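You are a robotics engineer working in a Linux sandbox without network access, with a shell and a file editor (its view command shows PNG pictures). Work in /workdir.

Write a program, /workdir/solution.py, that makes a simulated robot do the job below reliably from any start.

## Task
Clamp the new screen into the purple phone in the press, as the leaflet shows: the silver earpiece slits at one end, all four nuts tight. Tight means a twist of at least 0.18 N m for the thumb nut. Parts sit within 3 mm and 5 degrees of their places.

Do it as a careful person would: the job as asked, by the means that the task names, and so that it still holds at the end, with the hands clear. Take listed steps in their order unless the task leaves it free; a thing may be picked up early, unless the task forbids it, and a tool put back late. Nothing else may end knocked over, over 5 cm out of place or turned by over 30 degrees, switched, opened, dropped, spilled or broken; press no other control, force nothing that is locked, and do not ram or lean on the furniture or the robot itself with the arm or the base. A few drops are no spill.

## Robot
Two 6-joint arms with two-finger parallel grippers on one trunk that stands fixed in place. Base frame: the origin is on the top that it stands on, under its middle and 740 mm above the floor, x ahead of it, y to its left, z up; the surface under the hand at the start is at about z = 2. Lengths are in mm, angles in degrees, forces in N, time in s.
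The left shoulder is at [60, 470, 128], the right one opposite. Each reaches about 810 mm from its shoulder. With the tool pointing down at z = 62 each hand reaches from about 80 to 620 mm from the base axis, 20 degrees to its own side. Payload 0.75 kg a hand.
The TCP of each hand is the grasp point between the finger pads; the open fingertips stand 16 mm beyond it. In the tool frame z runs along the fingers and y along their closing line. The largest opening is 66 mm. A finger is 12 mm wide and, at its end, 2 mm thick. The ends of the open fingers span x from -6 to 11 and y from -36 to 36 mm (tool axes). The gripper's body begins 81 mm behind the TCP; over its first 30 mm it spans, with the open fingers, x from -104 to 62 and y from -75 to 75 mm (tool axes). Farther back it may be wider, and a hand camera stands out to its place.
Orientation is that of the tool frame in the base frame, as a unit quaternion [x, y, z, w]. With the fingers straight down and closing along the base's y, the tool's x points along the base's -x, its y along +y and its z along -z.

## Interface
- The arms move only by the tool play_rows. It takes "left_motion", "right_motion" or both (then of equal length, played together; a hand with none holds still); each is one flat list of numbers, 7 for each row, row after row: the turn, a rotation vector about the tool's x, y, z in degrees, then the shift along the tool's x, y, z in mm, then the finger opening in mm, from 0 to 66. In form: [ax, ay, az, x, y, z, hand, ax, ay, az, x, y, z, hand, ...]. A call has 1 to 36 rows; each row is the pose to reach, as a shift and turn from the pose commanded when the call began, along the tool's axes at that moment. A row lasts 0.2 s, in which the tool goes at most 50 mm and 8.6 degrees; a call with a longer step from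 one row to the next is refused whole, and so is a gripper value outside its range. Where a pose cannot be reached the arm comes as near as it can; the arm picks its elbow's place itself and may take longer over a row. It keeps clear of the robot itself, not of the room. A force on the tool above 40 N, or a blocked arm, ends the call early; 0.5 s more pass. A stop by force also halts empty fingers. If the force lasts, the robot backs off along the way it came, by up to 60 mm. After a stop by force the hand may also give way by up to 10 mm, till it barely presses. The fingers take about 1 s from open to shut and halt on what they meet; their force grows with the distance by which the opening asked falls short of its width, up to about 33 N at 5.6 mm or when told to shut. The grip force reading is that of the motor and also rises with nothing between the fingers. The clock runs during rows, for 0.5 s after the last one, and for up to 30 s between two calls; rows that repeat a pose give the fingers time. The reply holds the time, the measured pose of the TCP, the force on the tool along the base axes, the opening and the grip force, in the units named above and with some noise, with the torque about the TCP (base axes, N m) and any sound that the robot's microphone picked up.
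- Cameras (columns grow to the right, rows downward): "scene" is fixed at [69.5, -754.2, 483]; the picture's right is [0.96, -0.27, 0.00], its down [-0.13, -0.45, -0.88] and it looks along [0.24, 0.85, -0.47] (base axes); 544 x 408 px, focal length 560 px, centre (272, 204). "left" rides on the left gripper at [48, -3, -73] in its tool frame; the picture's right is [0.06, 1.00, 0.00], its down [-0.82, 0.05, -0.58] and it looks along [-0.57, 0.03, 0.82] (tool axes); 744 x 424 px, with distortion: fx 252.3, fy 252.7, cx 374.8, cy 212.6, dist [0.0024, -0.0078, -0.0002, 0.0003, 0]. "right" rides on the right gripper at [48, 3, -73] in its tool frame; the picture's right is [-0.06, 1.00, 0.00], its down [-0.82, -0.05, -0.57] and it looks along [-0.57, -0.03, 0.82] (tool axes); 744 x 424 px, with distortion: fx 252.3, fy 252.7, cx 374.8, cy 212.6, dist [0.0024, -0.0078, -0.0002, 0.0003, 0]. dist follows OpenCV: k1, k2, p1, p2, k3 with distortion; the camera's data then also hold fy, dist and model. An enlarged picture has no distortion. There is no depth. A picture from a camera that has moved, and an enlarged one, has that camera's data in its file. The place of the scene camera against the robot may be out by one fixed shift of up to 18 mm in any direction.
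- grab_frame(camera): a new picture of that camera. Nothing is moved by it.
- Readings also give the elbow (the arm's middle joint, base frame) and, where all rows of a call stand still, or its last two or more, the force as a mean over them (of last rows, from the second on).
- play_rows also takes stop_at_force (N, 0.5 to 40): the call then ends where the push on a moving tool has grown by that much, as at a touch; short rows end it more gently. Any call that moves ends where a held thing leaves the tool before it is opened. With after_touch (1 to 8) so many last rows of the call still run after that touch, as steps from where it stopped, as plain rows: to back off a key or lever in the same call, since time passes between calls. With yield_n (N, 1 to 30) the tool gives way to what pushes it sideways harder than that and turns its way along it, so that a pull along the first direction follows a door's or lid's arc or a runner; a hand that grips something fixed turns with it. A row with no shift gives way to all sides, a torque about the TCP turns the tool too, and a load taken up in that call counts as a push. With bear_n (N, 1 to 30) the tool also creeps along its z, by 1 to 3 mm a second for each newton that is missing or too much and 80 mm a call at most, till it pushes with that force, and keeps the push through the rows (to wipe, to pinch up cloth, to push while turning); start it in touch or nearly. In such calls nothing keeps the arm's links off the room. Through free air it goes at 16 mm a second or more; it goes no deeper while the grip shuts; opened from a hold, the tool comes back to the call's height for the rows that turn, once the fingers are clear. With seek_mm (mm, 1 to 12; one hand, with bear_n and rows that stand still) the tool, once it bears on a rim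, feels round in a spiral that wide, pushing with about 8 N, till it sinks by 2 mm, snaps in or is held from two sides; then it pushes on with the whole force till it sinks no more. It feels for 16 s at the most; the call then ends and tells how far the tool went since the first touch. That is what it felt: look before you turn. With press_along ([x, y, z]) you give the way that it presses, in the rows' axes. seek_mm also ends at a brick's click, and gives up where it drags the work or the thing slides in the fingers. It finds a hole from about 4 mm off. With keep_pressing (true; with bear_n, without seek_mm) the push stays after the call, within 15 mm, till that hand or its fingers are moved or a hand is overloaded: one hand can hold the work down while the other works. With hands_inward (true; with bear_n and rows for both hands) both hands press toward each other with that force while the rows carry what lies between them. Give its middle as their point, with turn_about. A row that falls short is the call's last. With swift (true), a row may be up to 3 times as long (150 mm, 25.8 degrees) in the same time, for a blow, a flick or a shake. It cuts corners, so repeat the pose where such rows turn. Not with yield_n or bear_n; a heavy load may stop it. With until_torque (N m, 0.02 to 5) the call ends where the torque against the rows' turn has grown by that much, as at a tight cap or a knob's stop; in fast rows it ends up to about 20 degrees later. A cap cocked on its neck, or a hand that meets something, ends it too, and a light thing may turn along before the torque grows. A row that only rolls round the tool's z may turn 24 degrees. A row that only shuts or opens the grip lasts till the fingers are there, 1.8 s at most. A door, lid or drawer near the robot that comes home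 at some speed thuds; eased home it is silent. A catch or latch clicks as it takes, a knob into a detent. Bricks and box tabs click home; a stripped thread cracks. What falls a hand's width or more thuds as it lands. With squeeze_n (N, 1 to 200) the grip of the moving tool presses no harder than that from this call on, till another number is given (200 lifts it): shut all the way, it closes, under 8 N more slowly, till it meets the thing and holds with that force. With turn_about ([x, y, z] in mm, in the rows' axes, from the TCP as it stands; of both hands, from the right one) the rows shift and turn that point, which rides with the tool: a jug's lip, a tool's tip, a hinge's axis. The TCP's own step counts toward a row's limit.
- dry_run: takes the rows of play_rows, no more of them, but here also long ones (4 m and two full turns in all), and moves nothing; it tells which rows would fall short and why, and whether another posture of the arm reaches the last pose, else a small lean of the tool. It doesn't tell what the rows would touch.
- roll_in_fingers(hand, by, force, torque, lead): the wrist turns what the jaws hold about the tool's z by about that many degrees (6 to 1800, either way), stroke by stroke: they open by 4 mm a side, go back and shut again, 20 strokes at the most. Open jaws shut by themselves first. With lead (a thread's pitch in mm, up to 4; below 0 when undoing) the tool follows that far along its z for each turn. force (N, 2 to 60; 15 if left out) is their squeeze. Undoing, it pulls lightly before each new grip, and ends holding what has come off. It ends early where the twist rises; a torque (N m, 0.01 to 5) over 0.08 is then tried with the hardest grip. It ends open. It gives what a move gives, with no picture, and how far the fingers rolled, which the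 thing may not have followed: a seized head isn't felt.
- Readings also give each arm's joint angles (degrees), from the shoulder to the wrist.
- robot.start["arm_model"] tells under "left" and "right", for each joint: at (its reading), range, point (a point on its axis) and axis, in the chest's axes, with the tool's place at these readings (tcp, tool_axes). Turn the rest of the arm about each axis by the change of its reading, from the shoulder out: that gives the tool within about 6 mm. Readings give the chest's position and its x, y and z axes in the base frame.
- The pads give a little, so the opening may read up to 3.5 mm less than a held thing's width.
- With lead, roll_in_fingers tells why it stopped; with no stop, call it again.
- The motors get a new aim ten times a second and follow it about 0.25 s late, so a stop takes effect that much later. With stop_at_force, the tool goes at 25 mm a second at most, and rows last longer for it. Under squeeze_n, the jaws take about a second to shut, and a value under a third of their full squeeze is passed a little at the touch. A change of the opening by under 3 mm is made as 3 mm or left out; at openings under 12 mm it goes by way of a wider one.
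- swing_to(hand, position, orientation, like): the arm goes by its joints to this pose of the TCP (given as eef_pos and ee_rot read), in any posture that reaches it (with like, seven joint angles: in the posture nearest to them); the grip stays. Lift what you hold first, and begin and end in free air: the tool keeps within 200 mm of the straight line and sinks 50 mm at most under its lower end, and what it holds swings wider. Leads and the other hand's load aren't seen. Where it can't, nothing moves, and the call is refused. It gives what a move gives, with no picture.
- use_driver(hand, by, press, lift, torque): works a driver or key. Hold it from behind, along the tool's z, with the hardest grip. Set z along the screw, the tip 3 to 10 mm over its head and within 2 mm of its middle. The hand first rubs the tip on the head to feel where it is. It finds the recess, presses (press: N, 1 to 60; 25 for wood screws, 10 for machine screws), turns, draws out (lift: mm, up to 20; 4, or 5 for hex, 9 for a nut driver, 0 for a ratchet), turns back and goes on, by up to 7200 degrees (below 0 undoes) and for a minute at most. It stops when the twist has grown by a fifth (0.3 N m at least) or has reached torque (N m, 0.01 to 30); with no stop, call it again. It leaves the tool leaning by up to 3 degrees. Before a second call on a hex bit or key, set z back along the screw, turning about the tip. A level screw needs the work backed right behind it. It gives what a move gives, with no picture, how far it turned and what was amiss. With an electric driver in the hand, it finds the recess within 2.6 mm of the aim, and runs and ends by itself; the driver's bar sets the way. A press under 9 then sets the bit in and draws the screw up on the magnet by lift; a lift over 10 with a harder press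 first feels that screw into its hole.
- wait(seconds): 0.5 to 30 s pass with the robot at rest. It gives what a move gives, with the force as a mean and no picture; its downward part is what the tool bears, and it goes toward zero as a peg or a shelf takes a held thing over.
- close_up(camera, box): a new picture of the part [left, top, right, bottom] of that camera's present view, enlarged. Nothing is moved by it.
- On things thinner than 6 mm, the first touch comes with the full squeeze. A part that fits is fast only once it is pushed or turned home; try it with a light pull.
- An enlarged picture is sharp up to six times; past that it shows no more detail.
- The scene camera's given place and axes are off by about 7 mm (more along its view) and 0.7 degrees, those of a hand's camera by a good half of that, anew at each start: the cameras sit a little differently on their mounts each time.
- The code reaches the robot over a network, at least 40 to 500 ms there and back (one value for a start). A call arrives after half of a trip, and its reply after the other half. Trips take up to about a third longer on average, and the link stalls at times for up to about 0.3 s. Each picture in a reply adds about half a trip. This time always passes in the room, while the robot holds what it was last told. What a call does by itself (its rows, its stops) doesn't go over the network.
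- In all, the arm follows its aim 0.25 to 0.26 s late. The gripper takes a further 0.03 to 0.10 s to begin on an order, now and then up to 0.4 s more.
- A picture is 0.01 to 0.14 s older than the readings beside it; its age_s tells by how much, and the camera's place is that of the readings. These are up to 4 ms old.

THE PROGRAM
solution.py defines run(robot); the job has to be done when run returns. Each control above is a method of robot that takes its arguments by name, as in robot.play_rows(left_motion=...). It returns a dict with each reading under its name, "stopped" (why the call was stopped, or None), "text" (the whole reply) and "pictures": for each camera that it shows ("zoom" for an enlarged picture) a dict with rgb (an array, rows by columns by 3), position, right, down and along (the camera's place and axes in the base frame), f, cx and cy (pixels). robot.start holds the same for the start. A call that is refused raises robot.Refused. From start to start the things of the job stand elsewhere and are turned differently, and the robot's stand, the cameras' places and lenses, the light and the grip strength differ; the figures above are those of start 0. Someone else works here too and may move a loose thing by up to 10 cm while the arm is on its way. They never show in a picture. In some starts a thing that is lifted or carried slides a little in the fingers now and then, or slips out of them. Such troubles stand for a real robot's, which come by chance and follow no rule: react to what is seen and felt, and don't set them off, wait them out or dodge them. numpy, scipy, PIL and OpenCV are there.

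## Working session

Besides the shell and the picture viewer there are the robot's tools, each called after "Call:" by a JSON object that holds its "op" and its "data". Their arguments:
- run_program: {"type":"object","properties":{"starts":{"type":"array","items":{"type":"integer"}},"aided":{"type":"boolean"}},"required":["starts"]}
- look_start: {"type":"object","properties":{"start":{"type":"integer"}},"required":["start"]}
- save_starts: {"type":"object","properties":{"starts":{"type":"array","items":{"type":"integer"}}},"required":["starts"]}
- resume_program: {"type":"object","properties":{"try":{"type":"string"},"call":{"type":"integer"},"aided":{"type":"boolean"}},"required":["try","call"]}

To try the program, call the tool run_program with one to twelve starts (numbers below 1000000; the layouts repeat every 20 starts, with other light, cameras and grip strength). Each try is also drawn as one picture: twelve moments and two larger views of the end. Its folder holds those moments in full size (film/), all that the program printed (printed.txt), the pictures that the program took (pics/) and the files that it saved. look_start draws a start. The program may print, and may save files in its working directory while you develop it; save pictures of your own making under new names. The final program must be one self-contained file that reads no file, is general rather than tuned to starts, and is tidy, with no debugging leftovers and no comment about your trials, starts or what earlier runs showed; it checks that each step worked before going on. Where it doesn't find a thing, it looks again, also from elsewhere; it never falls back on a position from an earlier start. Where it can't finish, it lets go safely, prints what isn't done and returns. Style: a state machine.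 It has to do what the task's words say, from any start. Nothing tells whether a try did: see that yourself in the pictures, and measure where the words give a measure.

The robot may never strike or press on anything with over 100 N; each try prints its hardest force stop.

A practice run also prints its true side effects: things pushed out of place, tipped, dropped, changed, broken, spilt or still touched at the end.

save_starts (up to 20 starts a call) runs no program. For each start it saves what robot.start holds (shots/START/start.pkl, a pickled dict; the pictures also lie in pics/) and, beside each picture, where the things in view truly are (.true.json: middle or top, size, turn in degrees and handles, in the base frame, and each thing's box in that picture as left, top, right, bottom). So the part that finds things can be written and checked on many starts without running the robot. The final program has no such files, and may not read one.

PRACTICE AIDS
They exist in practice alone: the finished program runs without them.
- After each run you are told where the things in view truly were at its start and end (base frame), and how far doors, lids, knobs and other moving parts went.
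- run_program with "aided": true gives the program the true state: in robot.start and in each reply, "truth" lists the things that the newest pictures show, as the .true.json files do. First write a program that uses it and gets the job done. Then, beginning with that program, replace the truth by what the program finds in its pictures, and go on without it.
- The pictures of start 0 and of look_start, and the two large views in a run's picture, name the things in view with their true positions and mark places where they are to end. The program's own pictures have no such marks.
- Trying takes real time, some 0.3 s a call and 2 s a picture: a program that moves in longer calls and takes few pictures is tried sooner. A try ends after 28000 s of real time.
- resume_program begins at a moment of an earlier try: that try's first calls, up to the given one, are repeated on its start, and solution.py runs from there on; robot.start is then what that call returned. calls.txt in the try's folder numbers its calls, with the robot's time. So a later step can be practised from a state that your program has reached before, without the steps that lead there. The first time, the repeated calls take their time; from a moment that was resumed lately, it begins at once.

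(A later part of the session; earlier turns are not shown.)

```bash
cd /workdir && cat src/c_vision.py src/d_arm.py
```

```text
# ---------------------------------------------------------------------------------------------
# Pictures, and fitting shapes to them
# ---------------------------------------------------------------------------------------------

class Shot:
    """One picture, white-balanced and free of distortion, with the camera's pose in the world."""

    def __init__(self, picture, gain, camera):
        self.f, self.centre = picture['f'], np.array([picture['cx'], picture['cy']])
        rgb = picture['rgb']
        if picture.get('dist') is not None:
            lens = np.array([[self.f, 0, picture['cx']], [0, picture['fy'], picture['cy']], [0, 0, 1]])
            ideal = lens.copy()
            ideal[1, 1] = self.f
            rgb = cv2.undistort(rgb, lens, np.array(picture['dist'], float), None, ideal)
        self.image = cv2.GaussianBlur(rgb.astype(np.float32) * np.float32(gain), (0, 0), 0.7)
        self.size = np.array(rgb.shape[1::-1])
        self.camera = camera
        self.masked = np.zeros(rgb.shape[:2], np.uint8)
        self.solids = []

    @property
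    def eye(self):
        return self.camera[:3, 3]

    def pixels(self, points):
        local = apply(inverse(self.camera), points)
        return self.f * local[..., :2] / np.maximum(local[..., 2:], 1.0) + self.centre

    def on_level(self, pixels, height):
        rays = np.c_[(np.atleast_2d(pixels) - self.centre) / self.f, np.ones(len(np.atleast_2d(pixels)))]
        rays = rays @ self.camera[:3, :3].T
        return self.eye + rays * ((height - self.eye[2]) / np.minimum(rays[:, 2], -1e-3))[:, None]

    def mask(self, corners):
        cv2.fillPoly(self.masked, [np.round(np.clip(corners, -2e4, 2e4)).astype(np.int32)], 1)

    def shows(self, points, margin=4):
        """Which of the points lie in the picture, behind neither a finger nor a known solid."""
        pixels = self.pixels(points)
        shown = ((pixels >= margin) & (pixels < self.size - margin - 1)).all(1)
        column, row = np.round(np.clip(pixels, 0, self.size - 1)).astype(int).T
        return shown & (self.masked[row, column] == 0) & ~hidden(points, self.eye, self.solids)

    def colours(self, pixels):
        pixels = np.clip(pixels, -1e3, 1e4).astype(np.float32)
        grid = pixels.reshape(len(pixels), -1, 2)
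        found = cv2.remap(self.image, grid[..., 0], grid[..., 1], cv2.INTER_LINEAR, borderMode=cv2.BORDER_REPLICATE)
        return found.reshape(*pixels.shape[:-1], 3)

    def from_above(self, middle, half, grain):
        """The level of `middle` seen from straight above, half cells of grain mm to each side of it.

        Returns the picture and which of its cells are known; columns follow x and rows follow y.
        """
        cells = (np.arange(2 * half + 1) - half) * grain
        x, y = np.meshgrid(middle[0] + cells, middle[1] + cells)
        points = np.dstack([x, y, np.full_like(x, middle[2])])
        pixels = self.pixels(points).astype(np.float32).clip(-1e3, 1e4)
        span = grain * self.f / max(apply(inverse(self.camera), middle)[2], 50.0)
        source = cv2.GaussianBlur(self.image, (0, 0), 0.4 * span) if span > 1.5 else self.image
        view = cv2.remap(source, pixels[..., 0], pixels[..., 1], cv2.INTER_LINEAR, borderMode=cv2.BORDER_REPLICATE)
        unknown = cv2.remap(self.masked, pixels[..., 0], pixels[..., 1], cv2.INTER_NEAREST, borderValue=1)
        return view, (unknown == 0) & (apply(inverse(self.camera), points)[..., 2] > 1)


EDGE_CONTRAST = 12.0


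def hidden(points, eye, solids):
    """Which points lie behind one of the convex solids, each given as (normals, offsets)."""
    result = np.zeros(len(points), bool)
    sight = eye - points
    start = points + 0.3 * unit(sight)
    for normals, offsets in solids:
        room, rate = offsets - start @ normals.T, sight @ normals.T
        reach = room / np.where(np.abs(rate) < 1e-9, 1e-9, rate)
        enter = np.where(rate < 0, reach, 0).max(1).clip(0)
        leave = np.where(rate >= 0, reach, 1).min(1).clip(None, 1)
        result |= enter < leave
    return result


class Trace:
    """The edge points of a shape that a shot should show when the shape has a given pose."""

    def __init__(self, shot, shape, frame):
        eye = apply(inverse(frame), shot.eye)
        keep = shape.visible_from(eye)
        keep[keep] = shot.shows(apply(frame, shape.points[keep]))
        self.shot, self.points, self.line = shot, shape.points[keep], shape.line[keep]
        self.group, self.tint = shape.group[keep], shape.tint
        self.pixels = shot.pixels(apply(frame, self.points))
        along = unit(shot.pixels(apply(frame, self.points + 0.05 * shape.tangents[keep])) - self.pixels)
        self.normals = np.c_[along[:, 1], -along[:, 0]]

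    def search(self, reach):
        """Looks across each edge point for the nearest clear edge or bright line."""
        count = len(self.points)
        self.offset, self.found = np.zeros(count), np.zeros(count, bool)
        if not count:
            return self
        steps = np.arange(-reach - 3, reach + 4)
        along = np.c_[-self.normals[:, 1], self.normals[:, 0]]
        across = self.pixels[:, None] + self.normals[:, None] * steps[:, None]
        profile = sum(self.shot.colours(across + side * along[:, None]) for side in (-1.5, 0, 1.5)) / 3
        grey = profile.mean(2)
        response = np.where(self.line[:, None], 2 * grey[:, 2:-2] - grey[:, :-4] - grey[:, 4:],
                            np.linalg.norm(profile[:, 1:-3] - profile[:, 3:-1], axis=2)).clip(0)
        if self.tint:
            response *= self.tint(profile[:, 4:], profile[:, :-4]) | (self.group != 'top')[:, None]
        before, here, after = response[:, :-2], response[:, 1:-1], response[:, 2:]
        steps = steps[3:-3]
        merit = here / (here + 2 * EDGE_CONTRAST) * np.exp(-0.5 * (steps / (0.9 * reach)) ** 2)
        best = np.argmax(merit * ((here >= before) & (here >= after)), 1)
        a, b, c = (values[np.arange(count), best] for values in (before, here, after))
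        self.offset = steps[best] + np.clip(0.5 * (a - c) / np.minimum(a - 2 * b + c, -1e-6), -1, 1)
        self.found = (b > 0.5 * EDGE_CONTRAST) & (b >= a) & (b >= c)
        return self

    def equations(self, frame):
        """Misfit in pixels of each found edge, and its change with a step of the frame."""
        shot, normals = self.shot, self.normals[self.found]
        arms = self.points[self.found] @ frame[:3, :3].T
        local = apply(inverse(shot.camera), arms + frame[:3, 3])
        depth = np.maximum(local[:, 2:], 1.0)
        ideal = local[:, :2] / depth
        misfit = ((shot.f * ideal + shot.centre - self.pixels[self.found]) * normals).sum(1) - self.offset[self.found]
        slope = np.c_[normals, -(normals * ideal).sum(1)] * shot.f / depth @ shot.camera[:3, :3].T
        return misfit, np.c_[np.radians(np.cross(arms, slope)), slope]


class Fit:
    """A shape's pose refined on the edges in some shots; spread tells how far off the guess may be."""

    def __init__(self, shots, shape, guess, spread, start=None, reaches=(8, 4, 2)):
        self.frame = guess if start is None else start
        prior = np.diag(1 / np.asarray(spread, float) ** 2)
        for reach in reaches:
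            traces = [Trace(shot, shape, self.frame).search(reach) for shot in shots]
            for sweep in range(4):
                misfit, slopes = (np.concatenate(part) for part in zip(*(t.equations(self.frame) for t in traces)))
                weight = 1 / (1 + (misfit / max(reach / (1.5 + sweep), 0.5)) ** 2) ** 2
                self.information = slopes.T @ (weight[:, None] * slopes)
                pull = slopes.T @ (weight * misfit) + prior @ gap_between(self.frame, guess)
                self.frame = nudged(self.frame, -np.linalg.solve(self.information + prior, pull))
        traces = [Trace(shot, shape, self.frame).search(2) for shot in shots]
        self.good = np.concatenate([t.found & (np.abs(t.offset) < 1.0) for t in traces])
        self.group = np.concatenate([t.group for t in traces])
        self.count = int(self.good.sum())
        self.quality = self.count / max(len(self.good), 12)
        self.merit = self.count * self.quality
        self.spread = np.sqrt(np.diag(np.linalg.inv(self.information + prior)))

    def share(self, group):
        chosen = self.group == group
        return self.good[chosen].sum() / max(chosen.sum(), 1)


def match(shot, shape, guesses, radius, grain):
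    """Slides each guessed pose level, by up to radius in steps of grain, to where its edges show best.

    Returns (score, pose) for each guess, the best first.
    """
    middle = apply(guesses[0], shape.middle)
    span = int(np.ceil(radius / grain))
    half = int(1.3 * shape.radius / grain) + span + 4
    view, known = shot.from_above(middle, half, grain)
    known = cv2.erode(known.astype(np.uint8), np.ones((3, 3), np.uint8))
    du, dv = (cv2.Sobel(view, cv2.CV_32F, *order) / 4 for order in ((1, 0), (0, 1)))
    uu, vv, uv = (du * du).sum(2), (dv * dv).sum(2), (du * dv).sum(2)
    slopes = np.dstack([uu - vv, 2 * uv]) * (known / (uu + vv + EDGE_CONTRAST ** 2))[..., None]
    slopes, known = (np.lib.stride_tricks.sliding_window_view(a, (2 * span + 1,) * 2, (0, 1)) for a in (slopes, known))

    def on_level(points):
        sight = points - shot.eye
        return (shot.eye + sight * ((middle[2] - shot.eye[2]) / sight[:, 2:]))[:, :2]

    results = []
    for guess in guesses:
        keep = shape.visible_from(apply(inverse(guess), shot.eye)) & ~shape.line
        keep[keep] = ~hidden(apply(guess, shape.points[keep]), shot.eye, shot.solids)
        spots = on_level(apply(guess, shape.points[keep]))
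        along = unit(on_level(apply(guess, shape.points[keep] + 0.05 * shape.tangents[keep])) - spots)
        column, row = (np.round((spots - middle[:2]) / grain).astype(int) + half - span).clip(0, 2 * (half - span)).T
        doubled = np.c_[along[:, 1] ** 2 - along[:, 0] ** 2, -2 * along[:, 0] * along[:, 1]].astype(np.float32)
        votes = np.einsum('nk,nkij->nij', doubled, slopes[row, column]).clip(0)
        scores = (votes ** 2).sum(0) / (0.7 * known[row, column].sum(0) + 0.3 * len(row) + 1)
        best = np.unravel_index(np.argmax(scores), scores.shape)
        stretch = (apply(guess, shape.middle)[2] - shot.eye[2]) / (middle[2] - shot.eye[2])
        results.append((scores[best], flat(*((np.array(best[::-1]) - span) * grain * stretch)) @ guess))
    return sorted(results, key=lambda result: -result[0])


# ---------------------------------------------------------------------------------------------
# The arms. A hand's frame has the tool's axes and lies on the roll axis, level with the fingertips.
# ---------------------------------------------------------------------------------------------

UPPER_ARM, FOREARM, WRIST = np.array([59.5, 0.0, 300.0]), 300.0, 199.75
TIP_BEYOND, TIP_ASIDE, WIDEST = 17.2, 4.2, 66.0
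JOINT_LOW, JOINT_HIGH = np.array([-120, -90, 20, -80, 12, -172]), np.array([120, 66, 172, 80, 122, 172])
JOINT_LEVER = np.radians([450, 450, 400, 217, 217, 60])
JOINT_FRICTION = np.array([0.25, 0.66, 0.42, 0.12, 0.22, 0.28])
JOINT_SAG = np.array([0, 0.17, 0.16, 1.0, 1.0, 0])
SIDEWAYS = np.array([1, 0, 0, 1, 0, 1])

# What the readings miss: joint offsets, bending under weight, the hand's turn and shift, the base's tilt.
ERROR_SPREAD = np.r_[1.2, 1.2, 1.2, 2.5, 2.5, 2.5, 0.1, 0.1, 0.3, 0.3, 0.4, 0.4, 0.4, 1.2, 1.2, 1.2, 0.3, 0.3]


class Setback(Exception):
    """A step did not work out, and has to be begun anew."""


def tool_at(q):
    """The TCP's pose, from the shoulder, at the joint angles q."""
    upper = rz(q[0]) @ ry(q[1])
    fore = upper @ ry(q[2])
    axes = fore @ rz(q[3]) @ ry(q[4]) @ rz(q[5])
    return pose(axes, upper @ UPPER_ARM + FOREARM * fore[:, 2] + WRIST * axes[:, 2])


def joints_at(tool):
    """The elbow-up joint angles for a TCP pose; out of reach, the elbow comes out straight."""
    wrist, upper = tool[:3, 3] - WRIST * tool[:3, 2], np.linalg.norm(UPPER_ARM)
    bend = np.arccos(np.clip((wrist @ wrist - upper ** 2 - FOREARM ** 2) / (2 * upper * FOREARM), -1, 1))
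    crank = np.arctan2(UPPER_ARM[0], UPPER_ARM[2])
    rise = np.arctan2(np.hypot(*wrist[:2]), wrist[2]) - np.arctan2(np.sin(bend), upper / FOREARM + np.cos(bend))
    q = np.degrees([np.arctan2(wrist[1], wrist[0]), rise - crank, bend + crank])
    rest = (rz(q[0]) @ ry(q[1] + q[2])).T @ tool[:3, :3]
    pitch = np.arccos(np.clip(rest[2, 2], -1, 1))
    return np.r_[q, np.degrees([np.arctan2(rest[1, 2], rest[0, 2]), pitch, np.arctan2(rest[2, 1], -rest[2, 0])])]


def weight_torques(q):
    """The torque in N m that the arm's weight puts on each joint."""
    (s1, sf, s3, s4), (c1, cf, c3, c4) = (f(np.radians([q[1], q[1] + q[2], q[3], q[4]])) for f in (np.sin, np.cos))
    elbow = 3.44 * sf + 0.7 * (cf * c3 * s4 + sf * c4)
    return np.array([0, 0.94 * c1 + 5.85 * s1 + elbow, elbow, -0.7 * sf * s3 * s4, 0.7 * (sf * c3 * c4 + cf * s4), 0])


def finger_edges(gap):
    """The fingers' edges that the hand's own camera sees, in the hand's frame."""
    shape, faces = Shape(), (-UP, -UP)
    for side in (1, -1):
        def spot(x, y, z=0.0):
            return np.array([TIP_ASIDE + x, side * (gap / 2 + y), z])
        shape.edge(spot(4.2, -0.065), spot(-4.2, -0.065), faces, 0.8)
        shape.edge(spot(-5.5, 0, -1.5), spot(-17.33, 3.31, -34), faces, 2.0)
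        shape.edge(spot(5.23, 2.28, -1.5), spot(9.35, 12.95, -24), faces, 1.5)
    return shape


class Arm:
    """One arm with its gripper and camera, moved by what is known of its errors and its joints' friction."""

    def __init__(self, robot, name):
        self.robot, self.name = robot, name
        self.side = side = 1 if name == 'left' else -1
        self.shoulder = np.array([60.0, 470.0 * side, 128.0])
        axes = [[0.0593 * side, -0.8174, -0.5729], [0.9982, 0.0491 * side, 0.0332 * side], [0, -0.5739, 0.8189]]
        self.lens = pose(Rotation.from_matrix(axes).as_matrix(), (48, -3 * side, -73 - TIP_BEYOND))
        picture = robot.start['pictures'][name]
        self.focal, self.centre = picture['f'], np.array([picture['cx'], picture['cy']])
        self.half_size = np.array(picture['rgb'].shape[1::-1]) / 2
        self.gain = np.full(3, 170.0 / np.percentile(picture['rgb'], 75))
        self.errors = np.zeros(len(ERROR_SPREAD))
        self.bias, self.trim = np.zeros(6), np.zeros(6)
        self.read(robot.start)
        self.opening, self.aim, self.slack = WIDEST, None, np.zeros(3)

    # The model

    def fixings(self, errors):
        base = pose(turn_of((*errors[16:18], 0)), self.shoulder)
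        return base, pose(turn_of(errors[10:13]), errors[13:16] + TIP_BEYOND * UP)

    def hand_at(self, q, errors=None):
        errors = self.errors if errors is None else errors
        base, tips = self.fixings(errors)
        return base @ tool_at(q + errors[:6] + np.r_[0, errors[6:10], 0] * weight_torques(q)) @ tips

    def joints_for(self, hand):
        base, tips = self.fixings(self.errors)
        q = joints_at(inverse(base) @ hand @ inverse(tips)) - self.errors[:6]
        return q - np.r_[0, self.errors[6:10], 0] * weight_torques(q)

    def reaches(self, hand):
        q = self.joints_for(hand)
        return ((q > JOINT_LOW) & (q < JOINT_HIGH)).all() and q[2] + self.errors[2] > 15

    @property
    def hand(self):
        return self.hand_at(self.q)

    def read(self, reply):
        angles = np.delete(reply[self.name + '_joint angles'], 2) * np.where(SIDEWAYS, -self.side, 1)
        self.q = joints_at(pose(tool_at(angles)[:3, :3], reply[self.name + '_eef_pos'] - self.shoulder))
        self.width = reply[self.name + '_grip_width']
        return reply

    # Moves

    def resting_aim(self, q):
        """The command under which no joint is urged away from q."""
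        return q + self.bias - JOINT_SAG * weight_torques(q)

    def take_aim(self):
        """Commands the present pose anew, so that the pose which rows start from is known."""
        aim = self.resting_aim(self.q)
        tool = flat(*self.shoulder) @ tool_at(aim)
        turn = Rotation.from_matrix(tool[:3, :3]).as_quat()
        self.read(self.robot.swing_to(hand=self.name, position=tool[:3, 3].tolist(), orientation=turn.tolist()))
        self.aim = aim

    def play(self, aims, **options):
        """Commands the joint angles one after the other, a row each."""
        if self.aim is None:
            self.take_aim()
        steps = [self.aim]
        for aim in aims:
            leap = np.abs(gap_between(tool_at(aim), tool_at(steps[-1])))
            parts = int(max(np.linalg.norm(leap[:3]) / 8, np.linalg.norm(leap[3:]) / 46)) + 1
            steps += list(np.linspace(steps[-1], aim, parts + 1)[1:])
        for first in range(1, len(steps), 36):
            shifts = [inverse(tool_at(self.aim)) @ tool_at(aim) for aim in steps[first:first + 36]]
            rows = np.concatenate([np.r_[vector_of(shift[:3, :3]), shift[:3, 3], self.opening] for shift in shifts])
            reply = self.read(self.robot.play_rows(**{self.name + '_motion': rows.tolist()}, **options))
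            self.aim = steps[first + len(shifts) - 1]
            if reply['stopped']:
                self.aim = None
                raise Setback(f'the {self.name} arm was stopped: {reply["stopped"]}')
            if 'out of reach' in reply['text']:
                self.take_aim()

    def follow(self, path, free=True):
        """Leads the joints along a path against their friction; in free air it learns from the miss."""
        moving = np.abs(np.array(path) - self.q).max(0) * JOINT_LEVER > 0.2
        path = np.where(moving, path, self.q)
        ways = np.sign(np.diff(path, axis=0, prepend=[self.q]))
        aims = [self.resting_aim(q) + way * JOINT_FRICTION for q, way in zip(path, ways)]
        self.play(aims + aims[-1:] + [self.resting_aim(path[-1])])
        if free:
            self.bias += 0.15 * np.clip(path[-1] - self.q, -0.4, 0.4) * moving

    def straight(self, start, end, pace):
        """The joint path of a straight move between two hand poses, pace mm a row."""
        gap = gap_between(end, start)
        rows = int(max(np.linalg.norm(gap[:3]) / 6, np.linalg.norm(gap[3:]) / pace)) + 1
        return [self.joints_for(nudged(start, gap * share)) for share in np.arange(1, rows + 1) / rows]

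    def move(self, hand, pace=15.0, free=True):
        if not self.reaches(hand):
            raise Setback(f'the {self.name} arm cannot reach a pose')
        self.follow(self.straight(self.hand, hand, pace), free)

    def hover(self, hand, within, tries=6):
        """Comes down to a pose, each joint always from the same side, until it is met within so many mm.

        The joints stay loaded, so that `sink` can go on from here without any lost motion.
        """
        if not self.reaches(hand):
            raise Setback(f'the {self.name} arm cannot reach a pose')
        q, top = self.joints_for(hand), self.joints_for(raised(hand, 6))
        ways = np.sign(q - top + 0.03 * SIDEWAYS)[[5, 1, 2, 3, 4, 5]]
        path = [top - 0.3 * ways * SIDEWAYS] * 2 + [top, (top + q) / 2, q]
        for attempt in range(tries):
            back = np.sign(path[0] - self.q)
            self.play([self.resting_aim(step) + self.trim + way * JOINT_FRICTION
                       for step, way in zip(path, [back, back, ways, ways, ways])])
            self.trim += max(0.8 / (attempt + 1), 0.35) * np.clip(q - self.q, -0.6, 0.6)
            miss = gap_between(hand, self.hand)
            if np.linalg.norm(miss * (0.5, 0.5, 1, 1, 1, 0.25)) < within * (1 + 0.1 * attempt):
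                break
        outward, spot = rz(q[0])[:, 0], tool_at(q)[:3, 3]
        amends = 0.6 * (miss[3:] @ outward * outward + miss[5] * UP)
        easing = np.radians(ways[0] * JOINT_FRICTION[0]) * np.cross(UP, spot)
        self.slack = tool_at(self.aim)[:3, 3] - spot + amends - easing

    def sink(self, hand, pace=3.0):
        """Goes on from a hover to a pose under it, by a pure shift. Returns how far the hand stays over it."""
        start, end = tool_at(self.aim), tool_at(self.joints_for(hand))[:3, 3] + self.slack
        rows = int(np.linalg.norm(end - start[:3, 3]) / pace) + 1
        self.play([joints_at(pose(start[:3, :3], spot)) for spot in np.linspace(start[:3, 3], end, rows + 1)[1:]])
        return self.hand[2, 3] - hand[2, 3]

    def lower(self, hand, within):
        """Sinks to a pose, and on by what is missing until it is less than `within` over it. Returns that height."""
        extra = -0.4
        while True:
            over = self.sink(raised(hand, -extra)) - extra
            if over < within or extra > 2.5:
                return over
            extra += np.clip(over, 0.8, 1.5)

    def wiggle(self, radial, tangential):
        """Circles the command level round its place, so that a part which bears on an edge slides off it."""
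        start = tool_at(self.aim)
        angles = np.radians(np.arange(180, 541, 45))
        circle = np.c_[radial * np.cos(angles), tangential * np.sin(angles), 0 * angles] @ rz(self.q[0]).T
        self.play([joints_at(flat(*step) @ start) for step in (*circle, np.zeros(3))])

    def roll(self, by, pace=22.0, dip=0.0, **options):
        """Dips the hand and turns the wrist alone, pace degrees a row. Returns why it was stopped, or None."""
        if self.aim is None:
            self.take_aim()
        turns = np.linspace(0, by, min(int(abs(by) / pace) + 2, 36))
        rows = [value for turn in turns for value in (0, 0, turn, 0, 0, dip, self.opening)]
        reply = self.read(self.robot.play_rows(**{self.name + '_motion': rows}, **options))
        followed = not reply['stopped'] and 'out of reach' not in reply['text']
        self.aim = joints_at(tool_at(self.aim) @ flat(z=dip, yaw=by)) if followed else None
        return reply['stopped']

    def set_fingers(self, opening, **options):
        """Opens or shuts the fingers, with the arm at ease where it is."""
        self.opening = min(opening, WIDEST)
        if self.aim is None:
            self.read(self.robot.play_rows(**{self.name + '_motion': [0] * 6 + [self.opening]}, **options))
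        else:
            self.play([self.resting_aim(self.q)], **options)

    # Pictures

    def shoot(self, points=None, gap=None):
        """A picture from the hand's camera, enlarged round some points if given; gap is that of the fingers."""
        if points is None:
            picture = self.robot.grab_frame(camera=self.name)['pictures'][self.name]
        else:
            local = apply(inverse(self.hand @ self.lens), points)
            pixels = self.focal * local[:, :2] / np.maximum(local[:, 2:], 20) + self.centre
            low, high = (np.clip(end, 0, 2 * self.half_size) for end in (pixels.min(0), pixels.max(0)))
            half = np.clip(max((high - low) / 2 / self.half_size), 1 / 5, 0.99) * self.half_size
            middle = np.clip((low + high) / 2, half, 2 * self.half_size - half)
            box = np.r_[middle - half, middle + half].clip(0).tolist()
            picture = self.robot.close_up(camera=self.name, box=box)['pictures']['zoom']
        shot = Shot(picture, self.gain, self.hand @ self.lens)
        if gap != 0:
            self.mask_fingers(shot, self.width if gap is None else gap)
        return shot

    def mask_fingers(self, shot, gap):
        outline = np.array([(6, -0.8, 1), (-6, -0.8, 1), (-20.6, 3.2, -40), (13.3, 21.4, -40), (13.3, 50, -40), (6, 2.4, 1)])
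        for side in (1, -1):
            corners = apply(self.hand, (outline + (TIP_ASIDE, gap / 2, 0)) * (1, side, 1))
            near, far, inner, knee, wide, outer = shot.pixels(corners)
            down, out = 12 * (inner - far), 12 * (wide - knee)
            shot.mask([near, far, far + down, knee + out + down, knee + out, knee, outer])

    def find_fingers(self):
        """Finds where the camera truly sits against the fingertips. Returns whether they were seen well."""
        shape = finger_edges(self.width)
        shot = self.shoot(apply(self.hand, [(0, y, z) for y in (-45, 45) for z in (-20, 20)]), gap=0)
        shot.camera = pose(rx(180), (0, 0, 0)) @ self.lens
        guesses = [pose(rx(180), shot.camera[:3, 2] * depth) for depth in np.arange(-24, 25, 1.5)]
        fits = [Fit([shot], shape, guess, (0.1, 0.1, 0.1, 9, 9, 9))
                for _, guess in match(shot, shape, guesses, 14, 0.5)[:4]]
        best = max(fits, key=lambda fit: fit.count)
        if best.quality > 0.6:
            self.lens = flat(*-(rx(180) @ best.frame[:3, 3])) @ self.lens
        return best.quality > 0.6


def calibrate(arms, sightings, press):
    """Solves for the arms' errors and the press's pose, so that all sightings of the press agree.

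    A sighting is (arm, joint angles, the press's pose in the camera's frame, weights of its six misfits).
    """
    count = len(ERROR_SPREAD)

    def unpack(values):
        errors = {arm.name: values[3 + k * count:3 + (k + 1) * count] for k, arm in enumerate(arms)}
        return flat(*values[:2], press[2, 3], values[2]), errors

    def misfits(values):
        guess, errors = unpack(values)
        return np.concatenate([weights @ gap_between(arm.hand_at(q, errors[arm.name]) @ arm.lens @ seen, guess)
                               for arm, q, seen, weights in sightings])

    values = np.concatenate([[*press[:2, 3], yaw_of(press)]] + [arm.errors for arm in arms])
    prior = np.r_[np.zeros(3), np.tile(ERROR_SPREAD, len(arms)) ** -2]
    for sweep in range(4):
        misfit = misfits(values)
        slopes = np.array([misfits(values + 1e-4 * step) - misfit for step in np.eye(len(values))]).T / 1e-4
        size = np.linalg.norm(misfit.reshape(-1, 6), axis=1)
        trust = np.repeat(1 / (1 + (size / 4) ** 2 * (sweep > 1)), 6)
        normal = slopes.T @ (trust[:, None] * slopes) + np.diag(prior)
        values = values - np.linalg.solve(normal, slopes.T @ (trust * misfit) + prior * values)
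    press, errors = unpack(values)
    for arm in arms:
        arm.errors = errors[arm.name]
    return press
```

```bash
cd /workdir && cat src/e_parts.py
```

```text
# ---------------------------------------------------------------------------------------------
# The press and the parts. The press's frame lies in the middle of its top face, y along its length.
# ---------------------------------------------------------------------------------------------

PRESS_TOP, BOLT_TOP, THREAD_START, NUT_SEAT, PITCH = 18.0, 49.65, 46.6, 41.5, 1.0
CORNERS = ((1, 1), (-1, 1), (-1, -1), (1, -1))
BOLTS = [(46.0 * x, 32.0 * y) for x, y in CORNERS]
PEGS = [(37.8 * x, 70.8 * y) for x, y in CORNERS]
SLIT_AT = 53.9


def press_shape():
    shape = Shape().prism(rounded(129.5, 199.5, 5.3, steps=3), -15.5, -0.7, 6)
    shape.ring(rounded(59.67, 125.46, 6.3, steps=3), 0, 4, 'line')
    for bolt, peg in zip(BOLTS, PEGS):
        shape.ring(polygon(2.08, 10, bolt), BOLT_TOP, 2, 'mark', 'bolt').solid(polygon(2.9, 8, bolt), 0, 48)
        shape.walls(polygon(3.02, 24, bolt), 35, 47.3, 3, 'bolt').ring(rounded(3.73, 3.73, 0, peg), 8.7, 1.5, 'mark', 'peg')
    return shape


def stop_shape():
    outline = np.array([(7.0, 7), (-20, 7), (-20, -7), (-7, -7), (-7, -20), (7, -20)])
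    shape = Shape((-6.5, -6.5, 11)).ring(outline, 11, 1.5).ring(outline, 0, 3, 'foot')
    shape.ring(rounded(6.63, 6.63, 0), 11, 1.5, 'mark')
    return shape.solid(rounded(27, 14, 0, (-6.5, 0)), 0, 11).solid(rounded(14, 27, 0, (0, -6.5)), 0, 11)


def purple_edge(inside, outside):
    return inside @ (0.5, -1, 0.5) > np.maximum(outside @ (0.5, -1, 0.5), 0) + 3


def slab_shape(length, width, height, radius, colour):
    outline = rounded(length, width, radius)
    return Shape((0, 0, height), lambda inside, outside: colour(inside)).ring(outline, height, 3).solid(outline, 0, height - 0.1)


def phone_shape():
    outline = rounded(126.65, 60.35, 7.8)
    shape = Shape((0, 0, 6.6), purple_edge).ring(outline, 6.6, 3).solid(outline, 0, 4.8)
    shape.ring(rounded(65.46, 43.3, 2, (-6.95, 0), 1), 5.27, 3, 'mark')
    shape.ring(rounded(10.7, 25.5, 0.5, (53.1, 0), 1), 5, 3, 'mark')
    return shape.ring(rounded(4.3, 17.8, 1.9, (53.7, 0), 2), 5, 2, 'mark', 'slit')


def screen_shape():
    return slab_shape(122, 56.26, 2.95, 5.8, dark).ring(rounded(4.2, 18.4, 2, (SLIT_AT, 0), 2), 2.95, 2, 'mark', 'slit')


def plate_shape():
    outline, knob = rounded(120, 116, 0), polygon(16, 24)
    shape = Shape((0, 0, 10)).ring(outline, 10, 5).ring(outline, 0, 5, 'foot')
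    for x, y in BOLTS:
        shape.ring(polygon(4.2, 12, (y, x)), 10, 3, 'mark')
    return shape.ring(knob, 33.5, 4).ring(knob, 19, 4, 'foot').solid(knob, 19, 33.5)


def ring_shape(radius, sides, bottom, top, hole):
    outline = polygon(radius, sides)
    shape = Shape((0, 0, top)).prism(outline, bottom, top, 1.3).walls(outline, bottom + 1, top - 1, 2)
    return shape.ring(polygon(hole, 20), top, 2, 'mark')


def yellow(view):
    red, green, blue = cv2.split(view)
    return (blue < 0.5 * red) & (green > 0.55 * red) & (red > 60)


def red(view):
    return (view[..., 0] > 1.8 * view[..., 1]) & (view[..., 0] > 50)


def blue(view):
    return (view[..., 2] > 1.6 * view[..., 0]) & (view[..., 2] > 60)


def dark(view):
    return view.max(2) < 100


def pierced(view):
    """Small dark spots in something white."""
    filled = cv2.morphologyEx(view[..., 2], cv2.MORPH_CLOSE, np.ones((7, 7), np.uint8))
    return (filled > 135) & (view[..., 2] < 0.62 * filled)


class Kind:
    """One kind of part: how it looks, how it is held and where it goes.

    sign: (test of the colour, height, least and most area) of the patch by which it is spotted.
    period: the turn after which it fits its place again.
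    holds: (x, y, yaw) of the grips; tips: how far over its underside the fingertips go.
    places: its poses in the press; entry: how far over its place it meets what guides it.
    floor: how far over its place the fingertips have to stay; from there it drops in.
    """

    def __init__(self, name, shape, sign, period, holds, width, tips, places, entry, squeeze=20, lean=20, floor=0):
        self.name, self.shape, self.sign, self.period = name, shape, sign, period
        self.width, self.tips, self.places, self.entry, self.squeeze = width, tips, places, entry, squeeze
        self.height, self.floor = shape.points[:, 2].max(), floor
        self.grips = [(hand_down((x, y, tips + 0.12 * max(abs(tilt) - 4, 0)), yaw, tilt) @ flat(x=-3), abs(tilt))
                      for x, y, yaw in holds for tilt in (0, 4, -4, 10, -10, 20, -20, 30, -30) if abs(tilt) <= lean]

    def turned(self, frame, yaw):
        """The frame turned about the middle of the shape."""
        return frame @ flat(*self.shape.middle, yaw) @ flat(*-self.shape.middle)

    def box(self, frame, margin):
        """The corners of a box round the part."""
        low, high = self.shape.points.min(0), self.shape.points.max(0)
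        return apply(frame, list(itertools.product(*zip(low - (margin, margin, 0), high + (margin, margin, 0)))))

    def misplacement(self, frame, goal):
        """How far a pose is off a goal: sideways, in height, in tilt and in turn."""
        gap = inverse(goal) @ frame
        turn = abs(wrapped(yaw_of(gap), self.period)) * (self.period > 90)
        return np.array([np.linalg.norm(gap[:2, 3]), gap[2, 3], tilt_of(gap), turn])

    def fills(self, width):
        """Whether shut fingers with this opening can have the part between them."""
        return self.width - 5 < width < self.width + 2.2


ACROSS = [(0, 0, 0), (0, 0, 180)]
ALL_ROUND = [(0, 0, yaw) for yaw in range(0, 360, 30)]
STOP = Kind('corner stop', stop_shape(), (yellow, 11, 200, 2200), 360,
            [(0, -6.5, 0), (0, -6.5, 180), (-6.5, 0, 90), (-6.5, 0, 270)], 27, 3.0,
            [flat(*peg, 0, 90 * k) for k, peg in enumerate(PEGS)], 9.0, lean=30)
BASE_PAD = Kind('base pad', slab_shape(124.7, 58.85, 4.3, 6.8, red), (red, 10, 4500, 12000), 180,
                ACROSS, 59, 1.2, [flat(yaw=-90)], 11.0, squeeze=14, lean=10)
PHONE = Kind('phone', phone_shape(), (dark, 8, 1700, 4200), 360,
             ACROSS, 60, 1.8, [flat(z=5, yaw=-90)], 6.0, lean=10)
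SCREEN = Kind('screen', screen_shape(), (dark, 10, 3500, 11000), 360,
              ACROSS, 56.5, 0.6, [flat(z=10.5, yaw=-90)], 2.5, squeeze=14, lean=4, floor=2.5)
TOP_PAD = Kind('top pad', slab_shape(120.3, 56, 6.9, 6.8, blue), (blue, 10, 4500, 12000), 180,
               ACROSS, 56, 2.0, [flat(z=13.5, yaw=-90)], 4.5, squeeze=14)
PLATE = Kind('pressure plate', plate_shape(), (dark, 32, 550, 1900), 180,
             ALL_ROUND, 32, 20.0, [flat(z=20.3, yaw=-90)], BOLT_TOP - 20.3, squeeze=30)
SPACER = Kind('spacer', ring_shape(9, 20, 0, 10, 3.64), (pierced, 12, 8, 110), 30,
              ALL_ROUND, 18, 2.0, [flat(*bolt, 31.5) for bolt in BOLTS], BOLT_TOP - 31.5, floor=4.5)
NUT = Kind('thumb nut', ring_shape(13, 12, 4, 14, 3.35), STOP.sign, 30,
           ALL_ROUND, 25, 2.5, [flat(*bolt, THREAD_START) for bolt in BOLTS], BOLT_TOP - THREAD_START)
LEAFLET_ORDER = (STOP, BASE_PAD, PHONE, SCREEN, TOP_PAD, PLATE, SPACER, NUT)
PRESS = press_shape()
RIM = Shape((0, 0, 8)).ring(rounded(123.9, 58.36, 6.8), 8, 3, 'line')
SLIT = Shape((SLIT_AT, 0, 8.45)).ring(rounded(4.2, 18.4, 2, (SLIT_AT, 0), 2), 8.45, 1.5, 'mark')


class Part:
    """A part that has been found. Once it is in the press, its frame is kept in the press's frame."""

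    def __init__(self, kind, frame):
        self.kind, self.frame, self.place = kind, frame, None
        self.tries, self.inspected = 0, False

    @property
    def stance(self):
        """The pose that grips refer to: level, unless the part clearly leans on something."""
        return self.frame if np.radians(tilt_of(self.frame)) * self.kind.shape.radius > 3 else levelled(self.frame)

    def frame_in(self, press):
        return self.frame if self.place is None else press @ self.frame

    def covers(self, spot, press, margin):
        local, points = apply(inverse(self.frame_in(press)), spot)[:2], self.kind.shape.points[:, :2]
        return ((local > points.min(0) - margin) & (local < points.max(0) + margin)).all()


def slit_shows(shot, shape, frame):
    """1 if the bright earpiece slit shows where a pose has it, -1 if it does not, 0 if that end is hidden."""
    level = shape.points[shape.group == 'slit'][0, 2]
    spots = apply(frame, [(SLIT_AT + 1.5 * x, y, level) for x in range(-5, 6) for y in (-5, 0, 5)])
    grey = shot.colours(shot.pixels(spots)).reshape(11, 9).mean(1)
    if (grey[3:-3] - np.maximum(grey[:-6], grey[6:])).max() > 60:
        return 1
    return -int(shot.shows(spots[9:-9]).all())


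def locate(shot, kind, guess, radius, turn, spread=(4, 4, 6, 4, 4, 4)):
    """Finds a part within radius and turn of a guess. Returns the best fit, which may be a poor one."""
    shape, small = kind.shape, kind.shape.radius < 30
    step = 6 if small else 3
    reach = min(turn, kind.period / 2)
    guesses = [kind.turned(guess, yaw) for yaw in step * np.arange(-(reach // step), reach // step + 1)]
    matches = match(shot, shape, guesses, radius, 0.6 if small else 1.2)
    starts = [frame for _, frame in matches[:3]] + [guess]
    best = max((Fit([shot], shape, start, spread) for start in starts), key=lambda fit: fit.merit)
    if 'slit' in shape.group:
        other = kind.turned(best.frame, 180)
        if slit_shows(shot, shape, other) > slit_shows(shot, shape, best.frame):
            return Fit([shot], shape, other, spread)
    return best


def locate_press(shot, guess):
    """The best fit of the press near a guess whose height is well known."""
    starts = (guess, match(shot, PRESS, [guess], 10, 1.0)[0][1])
    fits = [Fit([shot], PRESS, guess, (0.4, 0.4, 0.6, 3, 3, 2), start, reaches)
            for start in starts for reaches in ((3, 2, 2), (8, 4, 2))]
    return max(fits, key=lambda fit: fit.count - 5 * (fit.frame[2, 3] - guess[2, 3]) ** 2)


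def search_press(shot, guess, radius, turn, rise, accept):
    """The first accepted fit of the press within radius, turn and rise of a guess, or None."""
    guesses = [guess @ flat(z=z, yaw=yaw) for z in range(-rise, rise + 1, 12) for yaw in range(-turn, turn + 1, 4)]
    fits = (Fit([shot], PRESS, start, (4, 4, 4, 20, 20, 20), reaches=(10, 6, 4, 2))
            for _, start in match(shot, PRESS, guesses, radius, 3)[:10])
    return next(filter(accept, fits), None)


def screen_seated(shot, phone):
    """Whether the phone's rim shows all along the screen, with the screen's slit at its place within it."""
    rim = Fit([shot], RIM, phone, (0.3, 0.3, 1, 2, 2, 0.5), reaches=(10, 6, 4, 2))
    slit = Fit([shot], SLIT, rim.frame, (0.01, 0.01, 0.01, 3, 3, 0.01))
    offset = (inverse(rim.frame) @ slit.frame)[:2, 3]
    return rim.quality > 0.75 and slit.quality > 0.7 and (np.abs(offset) < (1.4, 0.9)).all()
```

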